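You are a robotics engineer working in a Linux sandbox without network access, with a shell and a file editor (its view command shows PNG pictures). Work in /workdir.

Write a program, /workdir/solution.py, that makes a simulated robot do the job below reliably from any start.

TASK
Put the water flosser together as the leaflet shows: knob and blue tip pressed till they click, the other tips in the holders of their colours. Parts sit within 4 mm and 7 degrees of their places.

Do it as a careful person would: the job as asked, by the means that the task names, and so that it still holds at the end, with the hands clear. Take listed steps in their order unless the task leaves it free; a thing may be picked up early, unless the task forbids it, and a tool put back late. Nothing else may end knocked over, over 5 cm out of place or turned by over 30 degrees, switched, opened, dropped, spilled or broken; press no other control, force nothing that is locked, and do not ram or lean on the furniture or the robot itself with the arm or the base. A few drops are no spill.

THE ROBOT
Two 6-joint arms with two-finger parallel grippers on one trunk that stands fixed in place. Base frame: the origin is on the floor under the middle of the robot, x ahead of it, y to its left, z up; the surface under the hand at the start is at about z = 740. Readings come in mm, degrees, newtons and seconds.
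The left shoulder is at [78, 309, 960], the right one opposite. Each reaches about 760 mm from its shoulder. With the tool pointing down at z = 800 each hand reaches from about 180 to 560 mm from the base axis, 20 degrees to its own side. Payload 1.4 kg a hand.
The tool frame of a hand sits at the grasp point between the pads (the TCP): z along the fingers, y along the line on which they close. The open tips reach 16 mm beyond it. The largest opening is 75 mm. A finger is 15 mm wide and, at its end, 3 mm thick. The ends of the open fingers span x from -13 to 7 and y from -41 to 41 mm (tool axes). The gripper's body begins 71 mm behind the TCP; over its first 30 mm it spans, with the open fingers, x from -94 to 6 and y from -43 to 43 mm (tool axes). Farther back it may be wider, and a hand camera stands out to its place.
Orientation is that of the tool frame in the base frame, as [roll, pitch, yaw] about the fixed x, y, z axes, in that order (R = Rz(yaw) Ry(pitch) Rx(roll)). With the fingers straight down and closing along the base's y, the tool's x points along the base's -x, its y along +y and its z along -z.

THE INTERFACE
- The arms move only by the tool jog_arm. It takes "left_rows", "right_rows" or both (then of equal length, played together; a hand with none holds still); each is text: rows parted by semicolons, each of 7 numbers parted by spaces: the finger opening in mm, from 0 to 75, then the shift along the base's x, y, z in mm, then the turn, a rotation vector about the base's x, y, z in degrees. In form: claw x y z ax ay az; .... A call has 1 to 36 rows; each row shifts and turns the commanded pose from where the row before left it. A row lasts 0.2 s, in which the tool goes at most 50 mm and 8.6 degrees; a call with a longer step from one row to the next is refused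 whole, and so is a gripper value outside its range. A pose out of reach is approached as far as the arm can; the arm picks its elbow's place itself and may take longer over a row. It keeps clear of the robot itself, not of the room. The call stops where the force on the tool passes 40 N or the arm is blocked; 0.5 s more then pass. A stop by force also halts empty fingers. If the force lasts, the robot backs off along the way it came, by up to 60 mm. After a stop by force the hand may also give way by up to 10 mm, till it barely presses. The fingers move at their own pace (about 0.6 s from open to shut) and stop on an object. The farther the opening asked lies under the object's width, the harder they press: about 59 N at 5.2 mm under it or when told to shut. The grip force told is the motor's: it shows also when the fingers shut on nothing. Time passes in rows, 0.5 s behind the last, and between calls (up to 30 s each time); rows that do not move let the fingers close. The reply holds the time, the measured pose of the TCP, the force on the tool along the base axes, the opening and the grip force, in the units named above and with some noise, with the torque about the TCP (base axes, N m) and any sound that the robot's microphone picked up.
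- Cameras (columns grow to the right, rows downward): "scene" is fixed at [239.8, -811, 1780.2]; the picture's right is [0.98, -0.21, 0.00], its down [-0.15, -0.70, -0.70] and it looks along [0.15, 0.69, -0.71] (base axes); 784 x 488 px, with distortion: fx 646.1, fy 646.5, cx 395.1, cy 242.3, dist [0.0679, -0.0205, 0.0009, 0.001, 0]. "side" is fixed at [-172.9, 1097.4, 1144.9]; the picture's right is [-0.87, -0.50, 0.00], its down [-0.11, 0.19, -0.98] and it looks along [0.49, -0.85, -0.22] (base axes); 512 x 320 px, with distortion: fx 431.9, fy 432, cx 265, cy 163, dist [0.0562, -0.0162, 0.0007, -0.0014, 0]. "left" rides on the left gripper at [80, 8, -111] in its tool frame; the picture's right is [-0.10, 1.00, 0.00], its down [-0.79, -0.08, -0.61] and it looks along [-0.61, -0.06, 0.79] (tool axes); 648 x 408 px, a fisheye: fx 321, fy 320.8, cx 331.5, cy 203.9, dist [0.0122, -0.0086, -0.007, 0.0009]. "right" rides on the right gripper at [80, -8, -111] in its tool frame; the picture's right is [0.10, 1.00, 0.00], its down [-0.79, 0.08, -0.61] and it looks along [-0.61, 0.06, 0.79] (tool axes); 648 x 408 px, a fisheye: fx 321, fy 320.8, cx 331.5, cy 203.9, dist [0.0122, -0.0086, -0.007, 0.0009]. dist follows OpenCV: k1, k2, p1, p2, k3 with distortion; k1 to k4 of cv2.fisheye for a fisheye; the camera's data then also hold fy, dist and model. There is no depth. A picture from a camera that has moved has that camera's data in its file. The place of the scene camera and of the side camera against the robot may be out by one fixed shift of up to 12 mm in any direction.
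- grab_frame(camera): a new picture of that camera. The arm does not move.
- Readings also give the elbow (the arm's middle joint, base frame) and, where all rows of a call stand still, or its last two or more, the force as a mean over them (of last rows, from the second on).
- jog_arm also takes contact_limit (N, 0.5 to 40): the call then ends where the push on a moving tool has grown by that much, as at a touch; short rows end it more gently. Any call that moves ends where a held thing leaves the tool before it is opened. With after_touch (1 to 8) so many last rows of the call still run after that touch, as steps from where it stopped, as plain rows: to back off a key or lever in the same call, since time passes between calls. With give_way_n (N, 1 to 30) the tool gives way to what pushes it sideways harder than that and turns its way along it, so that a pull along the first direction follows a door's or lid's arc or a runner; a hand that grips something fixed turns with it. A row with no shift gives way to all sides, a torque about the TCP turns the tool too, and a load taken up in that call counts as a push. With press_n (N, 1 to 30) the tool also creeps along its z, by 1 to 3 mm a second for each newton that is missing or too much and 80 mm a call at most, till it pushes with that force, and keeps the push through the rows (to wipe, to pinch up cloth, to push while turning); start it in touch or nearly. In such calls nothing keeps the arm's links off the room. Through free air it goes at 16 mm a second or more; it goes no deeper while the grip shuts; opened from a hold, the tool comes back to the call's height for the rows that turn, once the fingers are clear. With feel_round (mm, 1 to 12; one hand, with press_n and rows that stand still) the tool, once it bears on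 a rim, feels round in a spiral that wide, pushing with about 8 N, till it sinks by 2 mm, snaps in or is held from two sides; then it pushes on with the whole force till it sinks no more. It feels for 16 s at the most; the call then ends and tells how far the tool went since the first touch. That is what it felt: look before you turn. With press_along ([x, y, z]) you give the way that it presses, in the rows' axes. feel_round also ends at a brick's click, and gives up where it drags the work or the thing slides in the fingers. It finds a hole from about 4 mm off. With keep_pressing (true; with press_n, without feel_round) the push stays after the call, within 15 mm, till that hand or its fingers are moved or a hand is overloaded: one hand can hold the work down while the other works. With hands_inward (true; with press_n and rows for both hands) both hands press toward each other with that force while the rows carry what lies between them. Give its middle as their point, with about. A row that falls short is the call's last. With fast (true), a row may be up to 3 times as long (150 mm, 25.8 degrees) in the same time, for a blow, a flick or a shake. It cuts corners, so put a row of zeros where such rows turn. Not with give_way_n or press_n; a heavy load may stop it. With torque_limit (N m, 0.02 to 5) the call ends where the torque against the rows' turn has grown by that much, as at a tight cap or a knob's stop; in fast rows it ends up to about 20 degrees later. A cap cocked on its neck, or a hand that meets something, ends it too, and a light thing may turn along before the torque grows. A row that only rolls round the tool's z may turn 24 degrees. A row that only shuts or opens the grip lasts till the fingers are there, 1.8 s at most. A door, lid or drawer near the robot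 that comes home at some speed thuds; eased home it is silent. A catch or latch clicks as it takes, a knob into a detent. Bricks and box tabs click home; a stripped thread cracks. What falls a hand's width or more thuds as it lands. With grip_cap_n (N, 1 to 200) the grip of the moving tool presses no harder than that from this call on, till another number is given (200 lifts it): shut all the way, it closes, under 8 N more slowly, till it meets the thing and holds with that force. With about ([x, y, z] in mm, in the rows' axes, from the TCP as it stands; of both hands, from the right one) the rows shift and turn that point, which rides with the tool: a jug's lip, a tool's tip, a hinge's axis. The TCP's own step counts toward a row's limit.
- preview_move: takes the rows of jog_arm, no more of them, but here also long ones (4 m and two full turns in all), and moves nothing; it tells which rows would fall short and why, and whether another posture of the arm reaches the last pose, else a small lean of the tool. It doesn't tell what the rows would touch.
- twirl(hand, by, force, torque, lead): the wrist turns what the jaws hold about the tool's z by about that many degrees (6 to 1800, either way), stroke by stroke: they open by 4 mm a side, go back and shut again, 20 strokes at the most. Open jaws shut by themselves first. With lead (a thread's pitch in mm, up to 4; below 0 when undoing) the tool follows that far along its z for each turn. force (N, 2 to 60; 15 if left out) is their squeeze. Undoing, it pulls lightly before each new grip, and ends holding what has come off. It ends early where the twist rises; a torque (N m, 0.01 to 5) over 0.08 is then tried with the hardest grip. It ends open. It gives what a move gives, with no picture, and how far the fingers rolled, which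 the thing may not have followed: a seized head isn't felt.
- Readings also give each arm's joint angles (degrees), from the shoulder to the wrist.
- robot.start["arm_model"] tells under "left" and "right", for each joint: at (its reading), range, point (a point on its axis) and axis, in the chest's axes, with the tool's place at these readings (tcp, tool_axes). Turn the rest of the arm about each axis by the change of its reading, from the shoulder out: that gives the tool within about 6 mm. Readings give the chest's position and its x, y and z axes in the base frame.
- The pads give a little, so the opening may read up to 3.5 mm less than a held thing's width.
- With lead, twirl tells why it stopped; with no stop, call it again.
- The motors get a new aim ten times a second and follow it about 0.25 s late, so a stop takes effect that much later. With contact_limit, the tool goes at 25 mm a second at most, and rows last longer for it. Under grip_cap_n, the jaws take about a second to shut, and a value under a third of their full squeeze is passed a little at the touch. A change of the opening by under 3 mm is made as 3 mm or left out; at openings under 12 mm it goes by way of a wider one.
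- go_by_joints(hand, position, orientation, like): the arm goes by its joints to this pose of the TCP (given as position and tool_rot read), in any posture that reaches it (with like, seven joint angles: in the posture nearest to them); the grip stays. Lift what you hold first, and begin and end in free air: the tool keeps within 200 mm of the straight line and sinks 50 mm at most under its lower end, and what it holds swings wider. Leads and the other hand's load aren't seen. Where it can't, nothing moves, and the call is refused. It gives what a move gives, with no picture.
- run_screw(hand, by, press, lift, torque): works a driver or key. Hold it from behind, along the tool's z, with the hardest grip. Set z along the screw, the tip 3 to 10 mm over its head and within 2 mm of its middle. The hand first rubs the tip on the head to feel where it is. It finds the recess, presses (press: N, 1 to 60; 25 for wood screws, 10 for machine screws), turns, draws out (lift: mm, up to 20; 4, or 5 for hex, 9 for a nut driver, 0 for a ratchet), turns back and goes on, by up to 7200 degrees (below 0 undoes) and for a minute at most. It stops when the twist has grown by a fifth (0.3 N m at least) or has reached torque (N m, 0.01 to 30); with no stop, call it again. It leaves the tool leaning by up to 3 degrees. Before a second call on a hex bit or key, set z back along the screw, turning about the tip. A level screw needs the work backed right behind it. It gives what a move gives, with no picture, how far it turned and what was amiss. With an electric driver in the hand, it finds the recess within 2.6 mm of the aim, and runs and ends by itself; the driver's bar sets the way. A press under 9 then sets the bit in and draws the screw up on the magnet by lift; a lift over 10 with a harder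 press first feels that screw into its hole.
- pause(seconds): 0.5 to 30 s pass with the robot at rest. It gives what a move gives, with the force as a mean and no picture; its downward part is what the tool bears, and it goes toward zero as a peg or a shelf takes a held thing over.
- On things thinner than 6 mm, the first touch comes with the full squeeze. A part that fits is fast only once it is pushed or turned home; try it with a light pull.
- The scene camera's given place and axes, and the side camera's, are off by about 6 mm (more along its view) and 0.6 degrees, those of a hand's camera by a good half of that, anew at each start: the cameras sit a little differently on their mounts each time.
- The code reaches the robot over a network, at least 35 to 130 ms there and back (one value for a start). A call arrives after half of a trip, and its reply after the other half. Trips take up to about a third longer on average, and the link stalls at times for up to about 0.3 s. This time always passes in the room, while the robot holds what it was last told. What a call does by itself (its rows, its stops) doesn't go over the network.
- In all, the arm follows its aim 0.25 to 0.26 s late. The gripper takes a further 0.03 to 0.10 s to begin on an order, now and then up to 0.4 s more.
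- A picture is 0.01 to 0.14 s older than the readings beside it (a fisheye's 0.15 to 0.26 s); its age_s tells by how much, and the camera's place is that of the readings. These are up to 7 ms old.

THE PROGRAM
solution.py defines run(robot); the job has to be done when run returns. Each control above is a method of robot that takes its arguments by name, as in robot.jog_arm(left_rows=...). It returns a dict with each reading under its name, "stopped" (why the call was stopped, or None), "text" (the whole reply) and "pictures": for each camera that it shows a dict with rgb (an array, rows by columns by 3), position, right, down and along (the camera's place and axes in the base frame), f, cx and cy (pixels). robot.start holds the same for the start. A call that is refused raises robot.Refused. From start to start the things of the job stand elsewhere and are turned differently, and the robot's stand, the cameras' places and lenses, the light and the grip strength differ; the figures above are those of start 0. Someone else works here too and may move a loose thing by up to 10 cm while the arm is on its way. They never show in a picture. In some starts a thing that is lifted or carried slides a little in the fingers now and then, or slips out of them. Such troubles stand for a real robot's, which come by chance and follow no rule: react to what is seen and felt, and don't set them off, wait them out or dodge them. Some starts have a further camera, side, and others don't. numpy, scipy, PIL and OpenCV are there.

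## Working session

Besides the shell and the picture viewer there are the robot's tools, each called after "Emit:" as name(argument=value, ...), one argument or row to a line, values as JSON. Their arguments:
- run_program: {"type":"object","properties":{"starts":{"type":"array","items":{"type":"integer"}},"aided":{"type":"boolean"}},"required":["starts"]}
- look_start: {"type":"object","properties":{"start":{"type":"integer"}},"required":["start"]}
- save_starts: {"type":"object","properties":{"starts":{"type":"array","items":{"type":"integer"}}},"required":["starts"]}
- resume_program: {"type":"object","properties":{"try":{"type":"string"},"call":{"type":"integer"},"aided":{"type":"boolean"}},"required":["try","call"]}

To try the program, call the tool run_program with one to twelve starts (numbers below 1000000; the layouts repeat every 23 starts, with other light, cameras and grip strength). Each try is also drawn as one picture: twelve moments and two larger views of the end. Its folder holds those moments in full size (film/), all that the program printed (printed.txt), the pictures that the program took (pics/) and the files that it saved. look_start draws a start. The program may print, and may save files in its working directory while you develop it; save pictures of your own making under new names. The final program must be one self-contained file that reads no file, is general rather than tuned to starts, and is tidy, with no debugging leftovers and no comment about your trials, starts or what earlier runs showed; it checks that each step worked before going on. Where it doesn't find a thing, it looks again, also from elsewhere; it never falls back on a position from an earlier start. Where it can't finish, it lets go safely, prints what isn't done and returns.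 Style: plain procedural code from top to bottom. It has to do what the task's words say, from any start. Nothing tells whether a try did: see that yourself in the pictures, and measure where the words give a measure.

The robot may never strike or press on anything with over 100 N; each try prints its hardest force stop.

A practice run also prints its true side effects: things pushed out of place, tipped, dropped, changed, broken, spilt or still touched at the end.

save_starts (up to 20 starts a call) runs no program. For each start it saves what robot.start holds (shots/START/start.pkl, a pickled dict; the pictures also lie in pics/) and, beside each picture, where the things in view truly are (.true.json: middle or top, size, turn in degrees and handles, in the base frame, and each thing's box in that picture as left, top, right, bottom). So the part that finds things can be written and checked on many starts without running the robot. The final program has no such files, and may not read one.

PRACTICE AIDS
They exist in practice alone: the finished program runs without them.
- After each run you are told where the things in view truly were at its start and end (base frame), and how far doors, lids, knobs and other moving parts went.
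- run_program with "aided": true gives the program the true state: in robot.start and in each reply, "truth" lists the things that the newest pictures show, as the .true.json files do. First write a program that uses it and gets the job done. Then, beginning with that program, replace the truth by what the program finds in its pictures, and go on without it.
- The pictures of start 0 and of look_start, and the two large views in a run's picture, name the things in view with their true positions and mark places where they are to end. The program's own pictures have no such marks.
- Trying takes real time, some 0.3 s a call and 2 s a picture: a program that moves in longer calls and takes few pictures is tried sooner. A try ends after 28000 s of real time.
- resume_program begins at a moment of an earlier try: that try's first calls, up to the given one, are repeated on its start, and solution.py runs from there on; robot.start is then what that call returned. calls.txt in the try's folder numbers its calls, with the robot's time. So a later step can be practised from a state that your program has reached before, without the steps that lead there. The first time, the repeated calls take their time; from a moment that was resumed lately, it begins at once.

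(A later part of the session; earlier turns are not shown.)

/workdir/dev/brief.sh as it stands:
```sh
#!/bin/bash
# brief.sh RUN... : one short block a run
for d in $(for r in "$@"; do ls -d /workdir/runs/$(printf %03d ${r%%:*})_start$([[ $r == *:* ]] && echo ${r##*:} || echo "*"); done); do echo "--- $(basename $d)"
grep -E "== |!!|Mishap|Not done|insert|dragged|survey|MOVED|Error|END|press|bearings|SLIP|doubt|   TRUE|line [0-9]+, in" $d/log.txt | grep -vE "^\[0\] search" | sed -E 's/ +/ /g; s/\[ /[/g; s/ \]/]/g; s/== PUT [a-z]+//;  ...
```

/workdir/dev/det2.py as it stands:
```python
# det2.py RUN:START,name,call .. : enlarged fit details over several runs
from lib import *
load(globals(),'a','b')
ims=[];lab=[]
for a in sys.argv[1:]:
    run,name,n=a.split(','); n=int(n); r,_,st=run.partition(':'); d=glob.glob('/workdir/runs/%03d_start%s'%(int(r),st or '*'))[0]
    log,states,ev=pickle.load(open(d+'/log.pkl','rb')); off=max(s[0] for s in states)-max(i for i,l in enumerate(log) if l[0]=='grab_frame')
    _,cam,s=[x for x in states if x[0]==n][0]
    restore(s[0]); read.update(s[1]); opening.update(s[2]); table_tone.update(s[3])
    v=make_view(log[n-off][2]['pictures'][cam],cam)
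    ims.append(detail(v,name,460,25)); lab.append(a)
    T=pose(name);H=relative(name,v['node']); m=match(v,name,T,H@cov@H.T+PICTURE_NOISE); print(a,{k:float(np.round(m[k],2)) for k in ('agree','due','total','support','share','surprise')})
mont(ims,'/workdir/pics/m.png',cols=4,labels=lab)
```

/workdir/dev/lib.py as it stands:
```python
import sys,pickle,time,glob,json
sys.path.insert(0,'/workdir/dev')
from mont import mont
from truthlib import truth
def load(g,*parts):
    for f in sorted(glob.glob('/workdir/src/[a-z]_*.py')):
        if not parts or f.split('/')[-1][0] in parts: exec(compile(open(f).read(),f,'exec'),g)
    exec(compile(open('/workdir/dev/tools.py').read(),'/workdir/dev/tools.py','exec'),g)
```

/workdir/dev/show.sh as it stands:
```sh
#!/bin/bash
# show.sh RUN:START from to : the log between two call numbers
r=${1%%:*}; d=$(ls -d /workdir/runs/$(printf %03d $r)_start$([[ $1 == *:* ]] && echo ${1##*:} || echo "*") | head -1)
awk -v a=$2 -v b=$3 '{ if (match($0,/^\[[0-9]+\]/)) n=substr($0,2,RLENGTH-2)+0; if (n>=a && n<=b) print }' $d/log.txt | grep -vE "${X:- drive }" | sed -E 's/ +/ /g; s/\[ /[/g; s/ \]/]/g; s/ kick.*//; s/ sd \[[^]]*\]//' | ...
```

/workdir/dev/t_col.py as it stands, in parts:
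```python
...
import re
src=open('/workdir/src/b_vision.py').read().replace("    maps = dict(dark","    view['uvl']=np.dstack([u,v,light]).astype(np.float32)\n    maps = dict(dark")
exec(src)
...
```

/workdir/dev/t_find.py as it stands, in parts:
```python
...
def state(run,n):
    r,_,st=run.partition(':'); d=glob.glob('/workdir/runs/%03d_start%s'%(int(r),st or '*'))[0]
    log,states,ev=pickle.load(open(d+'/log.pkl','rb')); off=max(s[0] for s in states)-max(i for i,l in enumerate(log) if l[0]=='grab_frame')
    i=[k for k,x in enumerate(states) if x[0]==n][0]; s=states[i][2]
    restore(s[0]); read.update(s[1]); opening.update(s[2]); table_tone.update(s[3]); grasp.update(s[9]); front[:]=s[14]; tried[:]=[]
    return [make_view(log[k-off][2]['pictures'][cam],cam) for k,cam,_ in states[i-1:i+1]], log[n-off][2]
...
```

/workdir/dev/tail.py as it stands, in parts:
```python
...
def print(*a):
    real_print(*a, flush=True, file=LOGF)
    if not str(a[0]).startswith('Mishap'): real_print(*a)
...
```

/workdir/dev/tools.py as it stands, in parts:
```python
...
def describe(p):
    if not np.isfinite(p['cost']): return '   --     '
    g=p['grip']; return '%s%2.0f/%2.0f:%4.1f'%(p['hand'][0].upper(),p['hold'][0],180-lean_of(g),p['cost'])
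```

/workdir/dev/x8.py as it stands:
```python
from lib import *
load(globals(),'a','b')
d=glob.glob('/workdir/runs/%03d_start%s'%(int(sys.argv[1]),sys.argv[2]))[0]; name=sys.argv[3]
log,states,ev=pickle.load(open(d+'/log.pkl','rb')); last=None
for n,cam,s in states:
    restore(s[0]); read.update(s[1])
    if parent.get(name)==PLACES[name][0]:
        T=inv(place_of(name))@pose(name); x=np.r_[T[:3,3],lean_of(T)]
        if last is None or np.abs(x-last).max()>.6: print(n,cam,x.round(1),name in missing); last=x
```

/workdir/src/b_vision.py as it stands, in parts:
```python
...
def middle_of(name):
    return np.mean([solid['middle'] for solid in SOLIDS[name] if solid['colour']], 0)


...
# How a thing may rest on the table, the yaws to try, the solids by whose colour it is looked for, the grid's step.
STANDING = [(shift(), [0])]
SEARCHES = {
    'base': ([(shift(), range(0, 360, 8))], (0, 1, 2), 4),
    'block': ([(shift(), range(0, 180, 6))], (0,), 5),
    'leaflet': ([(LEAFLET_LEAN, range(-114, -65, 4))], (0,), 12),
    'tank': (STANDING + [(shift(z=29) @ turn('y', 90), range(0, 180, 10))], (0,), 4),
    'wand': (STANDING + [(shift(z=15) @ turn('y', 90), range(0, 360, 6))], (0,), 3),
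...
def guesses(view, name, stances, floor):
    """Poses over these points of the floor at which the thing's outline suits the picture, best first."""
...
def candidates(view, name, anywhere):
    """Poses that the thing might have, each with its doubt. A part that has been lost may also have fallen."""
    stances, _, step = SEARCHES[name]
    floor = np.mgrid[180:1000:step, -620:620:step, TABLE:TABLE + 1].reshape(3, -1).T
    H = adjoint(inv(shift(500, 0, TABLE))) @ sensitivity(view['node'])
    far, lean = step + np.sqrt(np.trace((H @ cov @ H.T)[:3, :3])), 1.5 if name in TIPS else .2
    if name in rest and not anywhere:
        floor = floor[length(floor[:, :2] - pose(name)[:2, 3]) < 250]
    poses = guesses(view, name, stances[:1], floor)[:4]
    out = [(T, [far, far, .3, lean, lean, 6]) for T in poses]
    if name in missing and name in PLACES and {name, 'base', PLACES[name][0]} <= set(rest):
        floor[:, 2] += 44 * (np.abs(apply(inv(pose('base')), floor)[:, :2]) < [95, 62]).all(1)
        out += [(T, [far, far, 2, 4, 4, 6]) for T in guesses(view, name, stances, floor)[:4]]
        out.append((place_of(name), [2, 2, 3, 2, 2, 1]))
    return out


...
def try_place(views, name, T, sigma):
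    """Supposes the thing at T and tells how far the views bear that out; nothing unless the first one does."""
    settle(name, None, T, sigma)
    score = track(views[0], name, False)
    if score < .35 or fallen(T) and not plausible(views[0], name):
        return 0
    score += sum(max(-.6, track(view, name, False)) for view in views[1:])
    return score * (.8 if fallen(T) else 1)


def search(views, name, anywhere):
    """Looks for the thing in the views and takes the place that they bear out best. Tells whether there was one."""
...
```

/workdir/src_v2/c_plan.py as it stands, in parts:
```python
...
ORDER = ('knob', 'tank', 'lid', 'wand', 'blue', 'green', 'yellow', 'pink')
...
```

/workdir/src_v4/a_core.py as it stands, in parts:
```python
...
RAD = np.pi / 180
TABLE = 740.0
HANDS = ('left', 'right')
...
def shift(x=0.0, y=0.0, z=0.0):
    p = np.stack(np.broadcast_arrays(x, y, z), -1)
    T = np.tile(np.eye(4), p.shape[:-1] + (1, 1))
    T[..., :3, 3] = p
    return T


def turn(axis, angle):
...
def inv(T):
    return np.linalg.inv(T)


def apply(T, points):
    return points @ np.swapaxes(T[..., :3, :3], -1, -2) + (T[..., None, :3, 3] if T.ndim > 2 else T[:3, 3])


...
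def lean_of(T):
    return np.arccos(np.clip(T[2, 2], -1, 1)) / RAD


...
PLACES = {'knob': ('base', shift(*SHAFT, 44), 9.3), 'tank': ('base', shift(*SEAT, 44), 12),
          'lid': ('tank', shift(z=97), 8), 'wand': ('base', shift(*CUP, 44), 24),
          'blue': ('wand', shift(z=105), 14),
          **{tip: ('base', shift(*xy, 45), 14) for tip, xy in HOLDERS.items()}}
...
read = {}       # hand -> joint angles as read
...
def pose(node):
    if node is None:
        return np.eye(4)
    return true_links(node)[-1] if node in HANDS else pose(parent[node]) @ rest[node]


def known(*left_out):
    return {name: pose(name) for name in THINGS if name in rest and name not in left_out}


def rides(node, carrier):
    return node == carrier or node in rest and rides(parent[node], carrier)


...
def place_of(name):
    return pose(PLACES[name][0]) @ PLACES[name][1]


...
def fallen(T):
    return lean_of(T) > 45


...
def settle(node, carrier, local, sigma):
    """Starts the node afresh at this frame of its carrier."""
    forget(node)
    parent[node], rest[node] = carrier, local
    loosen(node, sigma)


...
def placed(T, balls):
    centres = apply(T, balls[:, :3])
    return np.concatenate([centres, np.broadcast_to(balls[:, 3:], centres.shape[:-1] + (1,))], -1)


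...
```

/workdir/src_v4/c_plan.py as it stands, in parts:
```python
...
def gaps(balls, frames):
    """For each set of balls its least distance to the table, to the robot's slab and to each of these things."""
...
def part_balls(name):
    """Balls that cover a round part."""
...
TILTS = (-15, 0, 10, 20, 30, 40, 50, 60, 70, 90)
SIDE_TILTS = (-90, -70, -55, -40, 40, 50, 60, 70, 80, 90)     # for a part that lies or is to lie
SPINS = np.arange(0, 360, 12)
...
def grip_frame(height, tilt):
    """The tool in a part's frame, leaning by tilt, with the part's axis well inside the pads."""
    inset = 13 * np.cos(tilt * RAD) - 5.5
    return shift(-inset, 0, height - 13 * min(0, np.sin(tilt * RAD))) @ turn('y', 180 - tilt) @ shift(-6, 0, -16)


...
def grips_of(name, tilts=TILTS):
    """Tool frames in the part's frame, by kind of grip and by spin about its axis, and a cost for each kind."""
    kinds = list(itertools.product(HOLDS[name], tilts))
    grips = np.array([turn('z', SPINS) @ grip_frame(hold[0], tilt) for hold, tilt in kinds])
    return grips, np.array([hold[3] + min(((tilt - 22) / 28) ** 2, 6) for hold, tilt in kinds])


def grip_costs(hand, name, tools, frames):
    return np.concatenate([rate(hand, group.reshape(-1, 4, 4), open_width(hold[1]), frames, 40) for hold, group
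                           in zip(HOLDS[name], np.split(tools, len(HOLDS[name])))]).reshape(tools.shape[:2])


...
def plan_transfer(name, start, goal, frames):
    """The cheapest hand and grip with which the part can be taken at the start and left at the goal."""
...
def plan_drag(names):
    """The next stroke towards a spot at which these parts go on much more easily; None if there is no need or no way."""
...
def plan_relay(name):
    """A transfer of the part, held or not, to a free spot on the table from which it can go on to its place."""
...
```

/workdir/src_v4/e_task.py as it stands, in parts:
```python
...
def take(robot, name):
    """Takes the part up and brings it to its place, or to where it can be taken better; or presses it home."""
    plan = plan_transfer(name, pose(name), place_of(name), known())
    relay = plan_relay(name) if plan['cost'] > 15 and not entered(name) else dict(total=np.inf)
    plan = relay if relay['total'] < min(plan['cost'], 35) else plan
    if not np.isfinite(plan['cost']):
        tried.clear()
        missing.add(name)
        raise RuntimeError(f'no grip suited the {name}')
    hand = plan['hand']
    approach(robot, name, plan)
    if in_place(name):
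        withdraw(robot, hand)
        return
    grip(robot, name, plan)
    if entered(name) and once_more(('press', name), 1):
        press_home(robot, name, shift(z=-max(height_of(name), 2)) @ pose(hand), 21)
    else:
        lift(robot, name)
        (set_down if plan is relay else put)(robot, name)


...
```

View /workdir/pics/m.png

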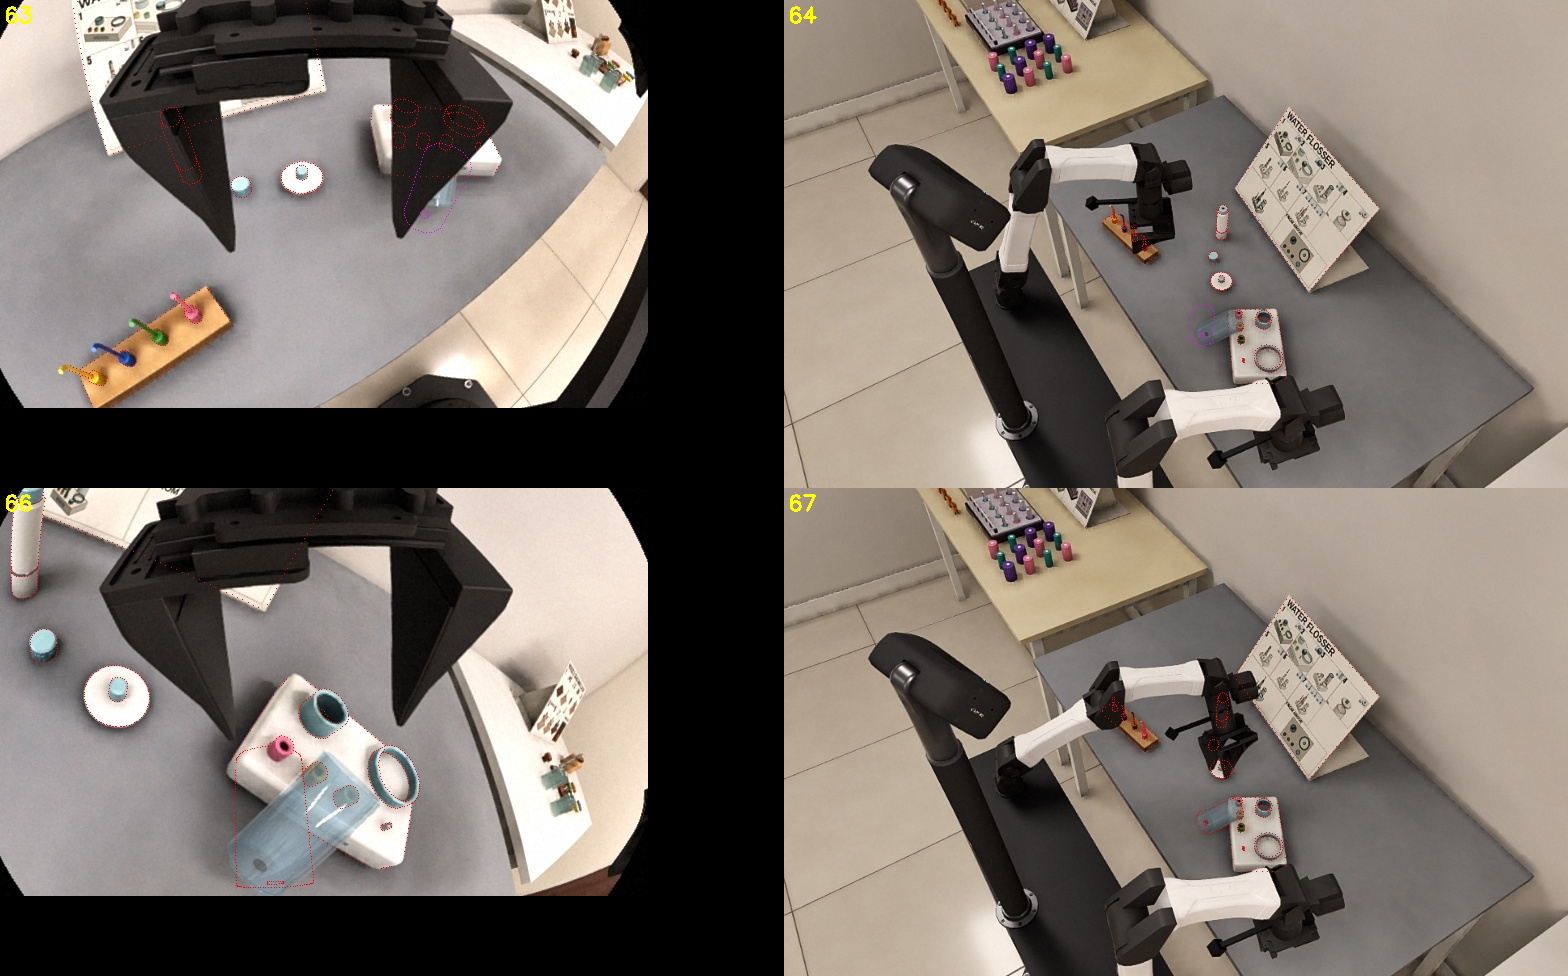

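```bash
cd /workdir; python - <<'E'
p='src/b_vision.py'; s=open(p).read()
s=s.replace('''STANDING = [(shift(), [0])]
''','''STANDING = [(shift(), [0])]
LEANING = [(shift(z=29 * np.sin(lean * RAD)) @ turn('y', lean), range(0, 360, 15)) for lean in (35, 60)]
''')
s=s.replace("""range(0, 180, 10))], (0,), 4),""","""range(0, 180, 10))] + LEANING, (0,), 4),""")
s=s.replace('''    if name in missing and name in PLACES and {name, 'base', PLACES[name][0]} <= set(rest):
        floor[:, 2] += 44 * (np.abs(apply(inv(pose('base')), floor)[:, :2]) < [95, 62]).all(1)
        out += [(T, [far, far, 2, 4, 4, 6]) for T in guesses(view, name, stances, floor)[:4]]
''','''    if name in PLACES and {name, 'base', PLACES[name][0]} <= set(rest) and (name in missing or fallen(pose(name))):
        floor[:, 2] += 44 * (np.abs(apply(inv(pose('base')), floor)[:, :2]) < [95, 62]).all(1)
        out += [(T, [far, far, 2, 4, 4, 6]) for T in guesses(view, name, stances[:2], floor)[:4]]
        out += [(T, [far, far, 3, 9, 9, 9]) for T in guesses(view, name, stances[2:], floor)[:6]]
''')
s=s.replace("fallen(T) and not plausible","name in PLACES and fallen(T) and not plausible")
s=s.replace("return score * (.8 if fallen(T) else 1)","return score * (.8 if name in PLACES and fallen(T) else 1)")
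open(p,'w').write(s)
p='src/a_core.py'; s=open(p).read()
s=s.replace("return lean_of(T) > 45","return lean_of(T) > 20")
open(p,'w').write(s)
E
cd dev; python t_find.py 26:1,tank,64 26:1,tank,67 26:1,tank,70 26:0,tank,28 26:20,tank,33 25:130,tank,82
cat > t_lie.py <<'E'
# t_lie.py name seed count : how many fallen poses can be brought to their place
from t_find import *
name=sys.argv[1]; rng=np.random.default_rng(int(sys.argv[2])); import re
for st in rng.choice(range(130,142),int(sys.argv[3])):
    L=open('/workdir/runs/025_start%d/log.txt'%st).read(); n0=int(re.search(r'\[(\d+)\] == TAKE '+name,L)[1])
    n=max(int(m) for m in re.findall(r'\[(\d+)\] look',L) if int(m)<=n0); state('25:%d'%st,n)
    a,b=pose(name)[:2,3],place_of(name)[:2,3]
    while True:
        xy=a+(b-a)*rng.uniform()+rng.normal(size=2)*70; yaw=rng.uniform(-180,180)
        T=shift(*xy,TABLE)@turn('z',yaw)@SEARCHES[name][0][1][0]@shift(*-middle_of(name)); T[2,3]=TABLE+SEARCHES[name][0][1][0][2,3]
        if xy[0]>300 and gaps(placed(T,part_balls(name)),known(name))[1:].min()>0: break
    settle(name,None,T,[1]*6); t=time.time()
    p=plan_transfer(name,T,place_of(name),known()); r=plan_relay(name) if p['cost']>15 else dict(cost=np.inf,total=np.inf)
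    tk=min(grip_costs(h,name,T@grips_of(name,SIDE_TILTS)[0],known()).min() for h in HANDS)
    print(name,st,xy.round(),'%4.0f'%yaw,'gap %2.0f'%gaps(placed(T,part_balls(name)),known(name))[1:].min(),'take %4.1f'%tk,describe(p),describe(r),'%.1f'%r['total'],'OK' if min(p['cost'],r['total'])<35 else 'FAR' if tk>99 else 'BAD','%.0fs'%(time.time()-t),flush=True)
E
nproc; for s in 1 2 3 4; do python t_lie.py tank $s 15 > /tmp/lie$s.txt & done; wait; cat /tmp/lie?.txt | awk '{print $(NF-1)}' | sort | uniq -c; grep -hv OK /tmp/lie?.txt; grep -h OK /tmp/lie1.txt
```

```text
26:1,tank,64 missing True [458.  -1. 784.] 32 2.7s [([468.0, -6.0, 797.0], 42)]
26:1,tank,67  True [463.   1. 779.] 41 3.4s [([468.0, -6.0, 797.0], 42)]
26:1,tank,70  True [465.  -0. 779.] 42 3.6s [([468.0, -6.0, 797.0], 42)]
26:0,tank,28 missing True [467. 123. 769.] 93 3.4s [([439.0, 137.0, 769.0], 90)]
26:20,tank,33 missing False [591. -96. 769.] 0 1.8s [([539.0, -437.0, 769.0], 90)]
26:20,tank,33 missing False [591. -96. 769.] 0 3.4s [([539.0, -437.0, 769.0], 90)]
25:130,tank,82 missing True [490. 134. 766.] 88 4.0s []
2
     14 FAR
     46 OK
tank 135 [576. -20.]   14 gap  4 take  inf    --         --      inf FAR 1s
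tank 141 [670. -54.]   44 gap 28 take  inf    --         --      inf FAR 1s
tank 140 [ 706. -228.]  -45 gap 60 take  inf    --         --      inf FAR 1s
tank 133 [535.  13.]   -1 gap 16 take  inf    --         --      inf FAR 0s
tank 140 [ 585. -162.]  -19 gap 13 take  inf    --         --      inf FAR 0s
tank 132 [655. 238.] -134 gap  8 take  inf    --         --      inf FAR 2s
tank 132 [697. 246.]   32 gap 59 take  inf    --         --      inf FAR 0s
tank 140 [ 664. -179.]  -40 gap 60 take  inf    --         --      inf FAR 0s
tank 141 [596. -36.]   39 gap  7 take  inf    --         --      inf FAR 1s
tank 136 [624.  27.]  -81 gap  2 take  inf    --         --      inf FAR 2s
tank 141 [ 673. -244.]  -25 gap 49 take  inf    --         --      inf FAR 0s
tank 141 [ 680. -148.]  -38 gap  7 take  inf    --         --      inf FAR 1s
tank 141 [676. -94.]  -39 gap 13 take  inf    --         --      inf FAR 1s
tank 139 [633. -91.]   47 gap  7 take  inf    --         --      inf FAR 1s
tank 136 [485. -50.]  -86 gap 60 take  1.0 R55/50: 4.7    --      inf OK 0s
tank 139 [ 409. -110.]  -80 gap 13 take  1.1 R55/50: 4.1    --      inf OK 0s
tank 130 [630. -31.] -166 gap 21 take  0.8 R55/55:10.6    --      inf OK 0s
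tank 131 [ 315. -126.]   51 gap 28 take  0.8 R55/80: 7.2    --      inf OK 0s
tank 139 [ 528. -177.]  -81 gap  0 take  1.2 R55/60: 4.1    --      inf OK 0s
tank 141 [ 700. -307.]  121 gap 60 take  1.2 R75/60: 9.5    --      inf OK 0s
tank 132 [680. 150.]  110 gap 38 take  1.8    --      L75/70:11.6 28.5 OK 5s
tank 133 [ 577. -289.]  119 gap 60 take  0.9 R55/50: 6.3    --      inf OK 0s
tank 135 [506. -58.] -142 gap 51 take  0.7 L55/60: 5.1    --      inf OK 1s
tank 133 [ 473. -130.]   55 gap 18 take  1.1 L55/60: 6.8    --      inf OK 1s
tank 139 [ 420. -260.]  -19 gap 60 take  0.8 R55/80: 7.1    --      inf OK 0s
tank 133 [ 464. -217.]  -78 gap 60 take  1.3 R55/60: 3.9    --      inf OK 0s
```

```bash
cd /workdir; python - <<'E'
p='src/c_plan.py'; s=open(p).read()
s=s.replace('''SIDE_TILTS = (-90, -70, -55, -40, 40, 50, 60, 70, 80, 90)     # for a part that lies or is to lie''','''SIDE_TILTS = (-140, -125, -110, -90, -70, -55, -40, 10, 25, 40, 50, 60, 70, 80, 90, 110, 125, 140)     # for fallen parts''')
s=s.replace('''    inset = 13 * np.cos(tilt * RAD) - 5.5
    return shift(-inset, 0, height - 13 * min(0, np.sin(tilt * RAD))) @ turn('y', 180 - tilt) @ shift(-6, 0, -16)''','''    across, up = 13 * np.cos(tilt * RAD), 13 * np.sin(tilt * RAD)      # from one corner of the finger's end to the other
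    corner = 5.5 - max(0, across) if tilt > -20 else -5.5 - min(0, across)
    return shift(corner, 0, height - min(0, up)) @ turn('y', 180 - tilt) @ shift(-6, 0, -16)''')
open(p,'w').write(s)
p='dev/t_lie.py'; s=open(p).read()
s=s.replace("    print(name,st","    dr=min(p['cost'],r['total'])>=35 and not rides('wand','base') and plan_drag(list(ORDER[ORDER.index(name):]))\n    print(name,st").replace("else 'FAR'","else 'DRAG' if dr else 'FAR'")
open(p,'w').write(s)
E
cd dev; for s in 1 2 3 4; do python t_lie.py tank $s 15 > /tmp/lie$s.txt & done; wait; cat /tmp/lie?.txt | awk '{print $(NF-1)}' | sort | uniq -c; grep -hv OK /tmp/lie?.txt; grep -h OK /tmp/lie?.txt | grep -v "inf OK"
```

```text
      3 BAD
      1 FAR
     56 OK
tank 132 [686. 267.] -149 gap 16 take  2.9    --      L75/70:20.6 37.3 BAD 14s
tank 132 [655. 238.] -134 gap  8 take  inf    --         --      inf FAR 21s
tank 132 [716. 127.]   74 gap 48 take  5.9    --      L75/70:21.5 38.1 BAD 15s
tank 132 [697. 246.]   32 gap 59 take  2.4    --      L55/140:11.0 51.0 BAD 13s
tank 135 [576. -20.]   14 gap  4 take  3.7    --      R55/125: 9.9 14.3 OK 10s
tank 141 [670. -54.]   44 gap 28 take  1.1    --      R55/140:11.2 16.4 OK 7s
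tank 132 [680. 150.]  110 gap 38 take  3.1    --      L75/70:14.8 31.4 OK 3s
tank 140 [ 706. -228.]  -45 gap 60 take  2.4    --      R55/140:10.6 14.8 OK 9s
tank 140 [685.  -7.]   70 gap 56 take  5.3    --      R75/140:13.3 18.0 OK 8s
tank 133 [535.  13.]   -1 gap 16 take  0.9    --      L55/125: 7.2 11.2 OK 20s
tank 135 [591. -22.]  167 gap  7 take  3.5    --      R55/55:12.7 14.0 OK 11s
tank 138 [368. 563.]   23 gap 60 take  0.8    --      L55/90: 6.8 15.1 OK 10s
tank 140 [ 585. -162.]  -19 gap 13 take  0.9    --      R55/110: 7.0 11.7 OK 5s
tank 131 [ 320. -124.]  167 gap 60 take  0.9 R55/70:15.2 R55/90: 7.5 11.0 OK 17s
tank 140 [ 664. -179.]  -40 gap 60 take  1.8    --      R55/125: 8.1 12.8 OK 4s
tank 141 [596. -36.]   39 gap  7 take  2.0    --      R55/125:11.0 15.2 OK 10s
tank 136 [624.  27.]  -81 gap  2 take  5.4    --      L55/125:11.4 14.8 OK 12s
tank 141 [ 673. -244.]  -25 gap 49 take  1.3    --      R55/125: 9.3 14.5 OK 8s
tank 141 [ 680. -148.]  -38 gap  7 take  2.0    --      R55/125: 9.8 15.0 OK 7s
tank 141 [676. -94.]  -39 gap 13 take  3.8    --      R55/125:11.6 16.8 OK 6s
tank 135 [ 598. -163.]  -42 gap  1 take  1.1 R75/90:15.7 R55/110: 7.7 11.4 OK 8s
tank 139 [633. -91.]   47 gap  7 take  2.1    --      R55/140: 8.2 12.2 OK 7s
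```

```bash
cd /workdir; python - <<'E'
p='src/e_task.py'; s=open(p).read()
s=s.replace("""    plan = relay if relay['total'] < min(plan['cost'], 35) else plan""","""    plan = relay if relay['total'] < min(plan['cost'], 60 if fallen(pose(name)) else 35) else plan""")
open(p,'w').write(s)
E
sed -i 's/<35 else/<60 else/; s/>=35/>=60/' dev/t_lie.py; cd dev; (python t_lie.py wand 1 16 > /tmp/lie1.txt; python t_lie.py knob 1 12 > /tmp/lie3.txt) & (python t_lie.py green 2 12 > /tmp/lie2.txt; python t_lie.py blue 2 12 > /tmp/lie4.txt); wait; cat /tmp/lie?.txt
```

```text
wand 135 [436.  49.]  -17 gap  7 take  1.1    --      L62/110: 7.4 13.1 OK 9s
wand 136 [565. -68.]  -86 gap 34 take  2.1 R82/60: 5.9    --      inf OK 0s
wand 139 [510. 197.]  173 gap 60 take  1.1 L62/40: 8.7    --      inf OK 0s
wand 141 [535. 278.]   44 gap 16 take  2.6 L82/90:18.2 L62/90:12.4 18.3 OK 4s
green 140 [371. -58.] -142 gap 11 take  3.7 L18/55:20.9 R18/55:12.2 20.0 OK 7s
green 133 [565. 411.]   96 gap 26 take  inf    --         --      inf FAR 1s
green 131 [364. 229.] -115 gap 27 take  3.7 L18/55:18.2 R18/55:12.2 19.9 OK 5s
green 133 [590. 228.]   27 gap  7 take  inf    --         --      inf FAR 1s
green 134 [363. 288.]  173 gap 11 take  inf    --         --      inf FAR 2s
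green 139 [534. 157.]  -40 gap 48 take  3.7    --      L18/110:12.2 52.2 OK 4s
green 135 [467.  17.] -153 gap  5 take  3.8    --      R18/55:12.3 20.5 OK 7s
green 131 [453. 164.] -115 gap 51 take  6.6    --      L18/110:15.9 23.0 OK 5s
green 134 [410. 326.] -119 gap  1 take  inf    --         --      inf FAR 2s
green 137 [451. 379.]  176 gap 39 take  3.9 L18/55:14.4    --      inf OK 0s
green 139 [590.  62.]   36 gap 41 take  inf    --         --      inf FAR 1s
green 138 [521. 214.] -164 gap 30 take  inf    --         --      inf FAR 1s
blue 140 [363.   1.] -142 gap 27 take  5.2 L18/55:21.2 R18/55:14.5 25.3 OK 5s
blue 133 [596.  83.] -166 gap  4 take  inf    --         --      inf FAR 1s
blue 131 [357. 137.]  121 gap 60 take  4.2 L18/55:18.2 L18/55:14.6 25.1 OK 3s
blue 133 [578. 414.]   96 gap 39 take  inf    --         --      inf FAR 1s
blue 134 [358. 212.]  120 gap 12 take  inf    --         --      inf FAR 2s
blue 139 [328. 209.]   43 gap 60 take  4.4    --      L18/110:13.5 26.2 OK 4s
blue 135 [336. 230.]  173 gap 11 take  inf    --         --      inf FAR 2s
blue 131 [547. 175.]  -40 gap 60 take  3.7    --      L18/110:13.0 23.0 OK 4s
blue 134 [524. 221.]  145 gap  2 take  inf    --         --      inf FAR 2s
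blue 137 [563. 234.]   43 gap 27 take  inf    --         --      inf FAR 1s
blue 139 [422. 181.]  171 gap 60 take  3.8 L18/55:16.4 L18/55:14.5 25.1 OK 3s
blue 138 [489. 155.]  138 gap 38 take  inf    --         --      inf FAR 2sTraceback (most recent call last):
  File "/workdir/dev/t_lie.py", line 5, in <module>
    L=open('/workdir/runs/025_start%d/log.txt'%st).read(); n0=int(re.search(r'\[(\d+)\] == TAKE '+name,L)[1])
                                                                  ~~~~~~~~~~~~~~~~~~~~~~~~~~~~~~~~~~~~~~~^^^
TypeError: 'NoneType' object is not subscriptable
Traceback (most recent call last):
  File "/workdir/dev/t_lie.py", line 13, in <module>
    p=plan_transfer(name,T,place_of(name),known()); r=plan_relay(name) if p['cost']>15 else dict(cost=np.inf,total=np.inf)
                                                      ~~~~~~~~~~^^^^^^
  File "/workdir/src/c_plan.py", line 281, in plan_relay
    spots = np.mgrid[front[0]:front[0] + 241:30, -300:301:30, 0:1].reshape(3, -1).T
                     ~~~~~^^^
IndexError: list index out of range
```

```bash
cd /workdir; sed -i 's/range(130,142)/range(131,142)/; s/state(.25:%d.%st,n)/state("25:%d"%st,n); front[:]=[330]/' dev/t_lie.py; cd dev; (python t_lie.py wand 1 16 > /tmp/lie1.txt) & (python t_lie.py knob 1 16 > /tmp/lie3.txt); wait; cat /tmp/lie[13].txt
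```

```text
wand 136 [567.   0.]  -17 gap  5 take  2.7    --      L82/125: 9.8 14.1 OK 7s
wand 136 [565. -68.]  -86 gap 34 take  2.1 R82/60: 5.9    --      inf OK 0s
wand 139 [510. 197.]  173 gap 60 take  1.1 L62/40: 8.7    --      inf OK 0s
wand 141 [535. 278.]   44 gap 16 take  2.6 L82/90:18.2 L62/90:12.4 18.3 OK 3s
wand 131 [436. 146.]   51 gap 48 take  1.0 L62/70: 4.9    --      inf OK 0s
wand 132 [598. 167.]  121 gap  1 take  6.9 L62/55:17.3 L62/55:13.2 17.5 OK 5s
wand 140 [562. 272.]  110 gap 54 take  1.8 L82/60: 5.8    --      inf OK 0s
wand 141 [433. 101.]  142 gap 10 take  1.1 L62/40:10.4    --      inf OK 0s
wand 133 [640.  79.]   62 gap 60 take  inf    --         --      inf FAR 7s
wand 134 [474. 424.]  -45 gap  8 take  3.4    --      L62/125: 9.7 13.7 OK 7s
wand 140 [622. 305.]  -37 gap 60 take  1.6    --      L62/125: 8.3 12.1 OK 5s
wand 135 [422.  23.]  -87 gap 13 take  1.5 L62/80: 8.7    --      inf OK 0s
wand 134 [550. 236.]  -45 gap 22 take  4.1    --      L82/110:10.9 14.8 OK 6s
wand 140 [605. 135.]   31 gap  5 take  2.2    --      L62/110: 8.9 12.7 OK 5s
wand 133 [408. -83.]  -19 gap 60 take  1.2 R62/80: 6.8    --      inf OK 0s
wand 135 [385.   0.]  -78 gap 36 take  1.3 L62/80: 9.0    --      inf OK 0s
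knob 136 [392. -51.]  -17 gap 60 take  1.8    --      L 4/125: 8.5 20.2 OK 3s
knob 136 [340. -98.]  -86 gap 60 take  1.6 R 4/60:14.2    --      inf OK 0s
knob 139 [497.  78.]  173 gap  4 take  3.7    --      L 4/40:10.7 17.9 OK 3s
knob 141 [622. 126.]   44 gap 59 take  inf    --         --      inf FAR 10s
knob 131 [622. -13.] -166 gap 60 take  inf    --         --      inf DRAG 11s
knob 132 [406.  28.]   51 gap 60 take  1.4    --      R 4/110: 8.1 17.5 OK 4s
knob 140 [ 495. -174.]  -81 gap 26 take  2.4 R 4/60: 7.8    --      inf OK 0s
knob 141 [644. -83.]  121 gap 60 take  inf    --         --      inf FAR 10s
knob 133 [369. -33.]  110 gap 51 take  1.5 L 4/40:11.1    --      inf OK 0s
knob 134 [585. 178.]   62 gap 21 take  3.8    --      L 4/90:12.3 26.9 OK 1s
knob 140 [ 401. -103.]   58 gap 18 take  2.2    --      R 4/110: 9.4 16.4 OK 4s
knob 135 [ 427. -193.]  119 gap 60 take  1.4 R 4/60: 9.8    --      inf OK 0s
knob 134 [585. 194.]  -45 gap 28 take  4.3    --      L 4/110:10.9 23.2 OK 1s
knob 140 [450.  57.]  -37 gap  3 take  3.2    --      L 4/140:14.0 21.5 OK 3s
knob 133 [364. -38.] -142 gap 60 take  1.4 L 4/60: 7.4    --      inf OK 0s
knob 135 [ 471. -104.]   55 gap 18 take  4.8    --      R 4/140:14.5 23.6 OK 3s
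```

```bash
cd /workdir; W=3000 dev/brief.sh 26:5 | sed -E 's/survey base[^;]*;//g; s/\[[0-9]+\] TRUE [^]]*\][^]]*\][^]]*\]//g' | cut -c1-1800; grep -n "ROUND" runs/026_start5/log.txt | cut -c1-200; SEEN=1 W=200 dev/show.sh 26:5 118 135
```

```text
--- 026_start5
[8] ROUND['tank', 'wand', 'green'] [8] tank L55/20: 1.2 [25] == DROP tank [358.8 40.8 801.1] 29.076176251616065 Mishap: the tank slipped out of the left hand [32]  [32] tank R55/20: 1.3 ins OK; [73] wand L62/20: 1.2 [88] == DROP wand [476.2 212.7 854.] 30.06131546475248 [89] !! jog_arm None ['heard: thud, thud'] Mishap: the wand slipped out of the left hand [93] search wand True (([434.8, 268.7, 755.3]), 90) MOVED 24  [93]  [93] wand L62/55:11.2  ins OK; [133] green L42/20: 4.1 [148] == DROP green [455.9 290.5 830.9] 30.034905396835327 <thud> Mishap: the green slipped out of the left hand [153]  [153] green L42/20: 4.2 Mishap: the fingers missed the green [165] green L42/50: 5.4  Mishap: the green was not where it had been Mishap: no grip suited the green [171]  Mishap: no grip suited the green [174]  Mishap: no grip suited the green [177]  Mishap: no grip suited the green [180]  Mishap: no grip suited the green [183]  Mishap: no grip suited the green [186]  [193] ROUND['green'] [201] ROUND['green'] [209] ROUND['wand', 'green'] Not done: wand, green [210] END real 286 s 

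24:[8] == ROUND ['tank', 'wand', 'green'] 
255:[193] == ROUND ['green'] tan[-0.2  1.1  1.7] wan[-0.  -0.3  0.5]
266:[201] == ROUND ['green'] tan[-0.2  1.1  1.7] wan[-0.  -0.3  1.5]
277:[209] == ROUND ['wand', 'green'] tan[-0.2  1.1  1.6] wan[ 0.  -0.3  5. ]
[120] home [-1.6 3.5 -1.4] calls 5 res [0.6 -0.4 2.3]
[121] look left bas:0.4 blo:1.0 lea:0.5 tan:0.6 wan:0.8 lid:1.0 kno:1.0 blu:0.8 gre:0.7 yel:0.6 pin:0.9 | at [3.4 -0.8 31.6] lean 1.3 TRUE [1.3 -0.8 31.] tilt 1 | in tool [-53.4 -0.7 55.] axis [46.8 0
[124] home [-1.9 -1. -1.6] calls 3 res [-0.3 0.7 -1.1]
[125] look left bas:0.4 blo:1.0 lea:0.5 tan:0.6 wan:0.8 lid:1.0 kno:0.9 blu:0.8 gre:0.7 yel:0.6 pin:1.0 | at [0.9 -1.5 28.7] lean 0.4 TRUE [0.3 -0.8 28.] tilt 1 | in tool [-53.4 -0.7 55.] axis [46.8 0
[125] insert, gap 4.7
[128] look left bas:0.5 blo:0.9 lea:0.4 tan:0.7 wan:0.7 lid:1.0 kno:0.9 blu:0.8 gre:0.8 yel:0.6 pin:1.0 | at [-0.3 0.8 -0.2] lean 0.7 TRUE [-0.7 0.2 0.] tilt 0 | in tool [-53.4 -0.7 55.] axis [46.8 0.
[128] press calls 0 at [-0.3 0.8 -0.2] F [-0.6, -2.0, 4.4] [-0.12, 0.12, 0.02]
[130] claw (45.1,) 45.1 0.1
[132] look left bas:0.5 blo:1.0 lea:0.5 tan:0.7 wan:0.8 lid:1.0 kno:1.0 blu:0.9 gre:0.8 yel:0.6 pin:0.9 | at [-0.3 0.2 -0.4] lean 0.1 TRUE [-0.7 0.2 0.] tilt 0
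[133] look scene bas:0.2 blo:0.8 lea:1.0 tan:0.3 wan:0.4 lid:1.0 kno:1.0 blu:0.8 gre:1.0 yel:1.0 pin:0.9 | at [-0.1 0.3 -0.9] lean 0.2 TRUE [-0.7 0.2 0.] tilt 0
[133] == STEP wand True
[133] == TAKE green L42/20: 4.1 
```

```bash
cd /workdir; SEEN=1 W=150 dev/show.sh 26:5 186 209 | grep -v fingers; cd dev; python det2.py 26:5,wand,204 26:5,wand,205 26:5,wand,208 26:5,wand,209; python x8.py 26 5 wand 2>&1 | tail -22; grep -h "ROUND" ../runs/025*/log.txt | grep -v "^\[8\]" | sed -E 's/ +/ /g' | cut -c1-200
```

```text
[186] look scene bas:0.9 blo:0.6 lea:1.0 tan:0.7 wan:0.6 lid:1.0 kno:1.0 gre:0.8 pin:0.9
[186] survey base:5/-0 block:5/-0 leaflet:7/-0 tank:5 wand:6 lid:7 knob:6 blue:4 green:44!! yellow:4 pink:5
[186] == STEP green False
[188] look left bas:0.9 blo:1.0 lea:0.5 tan:0.7 kno:1.0 blu:0.9 gre:0.5 yel:0.9 pin:0.9 | in tool [-85.7 84.6 222.9] axis [-56.2 10.6 2.9]
[189] look scene bas:0.8 blo:0.6 lea:1.0 tan:0.6 wan:0.6 lid:1.0 kno:1.0 gre:0.7 pin:0.9
[192] look right bas:0.4 lea:0.2 wan:0.2 lid:1.0 kno:0.9 | in tool [-314.5 402.7 222.5] axis [-44.4 -36.1 2.3]
[193] look scene bas:0.8 blo:0.9 lea:1.0 tan:0.6 wan:0.7 blu:0.8 gre:0.7 yel:0.9 pin:1.0
[193] == ROUND ['green'] tan[-0.2 1.1 1.7] wan[-0. -0.3 0.5]
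[196] look left bas:0.8 blo:0.9 lea:0.5 tan:0.7 kno:1.0 blu:0.9 gre:0.6 yel:0.9 pin:0.9 | in tool [-86.8 84.4 222.4] axis [-56.3 10.5 3.1]
[197] look scene bas:0.8 blo:0.6 lea:1.0 tan:0.7 wan:0.7 lid:1.0 kno:1.0 gre:0.8 pin:0.9
[200] look right bas:0.3 lea:0.2 lid:1.0 kno:1.0 | in tool [-314.3 403.9 223.1] axis [-44.5 -36. 2.6]
[201] look scene bas:0.8 blo:0.9 lea:1.0 tan:0.6 wan:0.7 blu:0.9 gre:0.8 yel:0.8 pin:1.0
[201] == ROUND ['green'] tan[-0.2 1.1 1.7] wan[-0. -0.3 1.5]
[204] look left bas:0.8 blo:1.0 lea:0.5 tan:0.7 kno:1.0 blu:0.9 gre:0.5 yel:0.9 pin:0.9 | in tool [-85.5 84.1 222.7] axis [-56.2 10.8 3.1]
[205] look scene bas:0.9 blo:0.5 lea:1.0 tan:0.7 wan:0.7 lid:1.0 kno:1.0 gre:0.7 pin:0.9
[208] look right bas:0.3 lea:0.2 wan:0.2 lid:1.0 kno:1.0 | in tool [-310.7 405. 225.2] axis [-44.5 -35.9 3.3]
[209] look scene bas:0.8 blo:0.9 lea:1.0 tan:0.6 wan:0.6 blu:0.8 gre:0.7 yel:0.8 pin:1.0
[209] == ROUND ['wand', 'green'] tan[-0.2 1.1 1.6] wan[0. -0.3 5.]
26:5,wand,204 {'agree': 8.0, 'due': 12.0, 'total': 73.0, 'support': 0.83, 'share': 0.12, 'surprise': 1.23}
26:5,wand,205 {'agree': 31.0, 'due': 48.0, 'total': 48.0, 'support': 0.97, 'share': 0.65, 'surprise': 0.38}
26:5,wand,208 {'agree': 9.0, 'due': 10.0, 'total': 66.0, 'support': 1.0, 'share': 0.15, 'surprise': 0.63}
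26:5,wand,209 {'agree': 28.0, 'due': 46.0, 'total': 46.0, 'support': 0.97, 'share': 0.61, 'surprise': 0.56}
132 left [ 0.4 -0.  -0.4  0.1] False
192 right [-0.  -0.3  0.3  0.6] False
197 scene [-0.  -0.3  1.   0.9] False
205 scene [-0.  -0.3  2.7  1.4] False
208 right [ 0.  -0.3  4.   1.9] False
209 scene [ 0.  -0.3  5.   2.2] False
[203] == ROUND ['tank', 'lid', 'wand', 'blue', 'green', 'yellow', 'pink'] kno[-0.3 -0.1 0.5]
[211] == ROUND ['tank', 'lid', 'wand', 'blue', 'green', 'yellow', 'pink'] kno[-0.3 -0.1 0.5]
[219] == ROUND ['tank', 'lid', 'wand', 'blue', 'green', 'yellow', 'pink'] kno[-0.3 -0.1 0.5]
[406] == ROUND [] kno[-0.2 -0.2 0.3] tan[0.8 0.3 1.1] lid[-1.9 -0. 2. ] wan[ 0.5 -0.1 -0.7] blu[0.2 0. 0.3] gre[ 1.7 -0.7 -4.9] yel[ 1.7 -0.4 -3.5] pin[ 0.3 0.3 -2. ]
[376] == ROUND [] kno[ 0.2 -0.2 0.1] tan[ 0.5 -0.2 1.4] lid[ 0.9 0.7 -1.4] wan[ 0.3 -0.2 -1.8] blu[ 0.2 -0.1 0.3] gre[ 0.1 0.3 -2.6] yel[ 0.5 0.1 -0.8] pin[ 0.2 -0.3 -2.5]
[423] == ROUND [] kno[ 0. -0.3 -0.2] tan[ 0.2 -0.4 1.2] lid[-2.2 -1.6 -6.5] wan[ 0.2 0.2 -1.9] blu[ 0.3 -0.1 0.7] gre[ 0.5 0.2 -2.1] yel[ 0.8 -0.4 -1.9] pin[ 1.1 -0.5 -1.9]
[418] == ROUND [] kno[-0. -0.1 0.3] tan[0.4 0.2 0.5] lid[0.2 0.2 0.3] wan[-0.1 0.2 0.4] blu[0.5 0.3 0. ] gre[-0.2 0. -0.8] yel[ 0.6 -0.5 -0.7] pin[ 0.4 -0.3 -2.4]
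[361] == ROUND [] kno[ 0.2 0.2 -0. ] tan[-0.5 0.9 1.2] lid[ 0.6 0.2 -0.6] wan[ 0.3 0.6 -0.8] blu[0.1 0. 0.4] gre[ 0.2 0.6 -1.5] yel[ 0. 0.2 -2. ] pin[ 0.4 0.1 -2.6]
[362] == ROUND [] kno[0. 0. 0.1] tan[0.2 0.1 0.8] lid[ 1.3 -1.3 -0.4] wan[-0.2 -0.3 -0.7] blu[0. 0.1 0.1] gre[-0.2 -0.5 -1.7] yel[ 0. -0.3 -2.7] pin[-0.2 0. -4.3]
[560] == ROUND [] kno[0.1 0.1 0.2] tan[0.2 0.3 0.1] lid[ 0.6 -0.4 -1.2] wan[-0.2 -0.3 -1. ] blu[ 0.1 -0.1 0.2] gre[-0.7 -0.3 -1.2] yel[-0.5 -0.7 -1.8] pin[-0.3 0.1 -1.7]
[384] == ROUND [] kno[ 0.1 -0. 0.1] tan[ 0.8 -0.2 0.8] lid[-0.1 1.9 -0.8] wan[ 2.7 -1.3 -3.3] blu[ 0.2 -1.5 0.9] gre[-0.3 0.6 -2.6] yel[ 0.5 0.3 -1.8] pin[-0.3 0.4 -2.3]
[407] == ROUND [] kno[ 0.1 -0. 0.1] tan[-0.1 -0.6 0.5] lid[-0. 0.1 -0.1] wan[ 0.3 -0.4 -4. ] blu[ 0. -0.1 0.2] gre[-0.4 -0.6 -2.2] yel[ 0. -0.4 -1.1] pin[ 0.2 -0.4 -1.4]
[378] == ROUND [] kno[ 0.2 0.1 -0. ] tan[0.1 0.3 1.6] lid[ 0.1 1.5 -1. ] wan[-0.2 0.3 -0.2] blu[ 0.2 -0. 0.1] gre[ 0.8 0.3 -1.3] yel[-0.8 0.2 -1.8] pin[-0.2 -0.2 -2.1]
[397] == ROUND [] kno[ 0.1 -0. 0. ] tan[-0.4 -0.4 1. ] lid[ 1.1 -1.5 1. ] wan[ 0.2 0.5 -0.4] blu[0.2 0.1 0.1] gre[-0.2 -0.1 -4.6] yel[ 0.4 -0.2 -1.4] pin[ 0.2 -0.1 -1.2]
```

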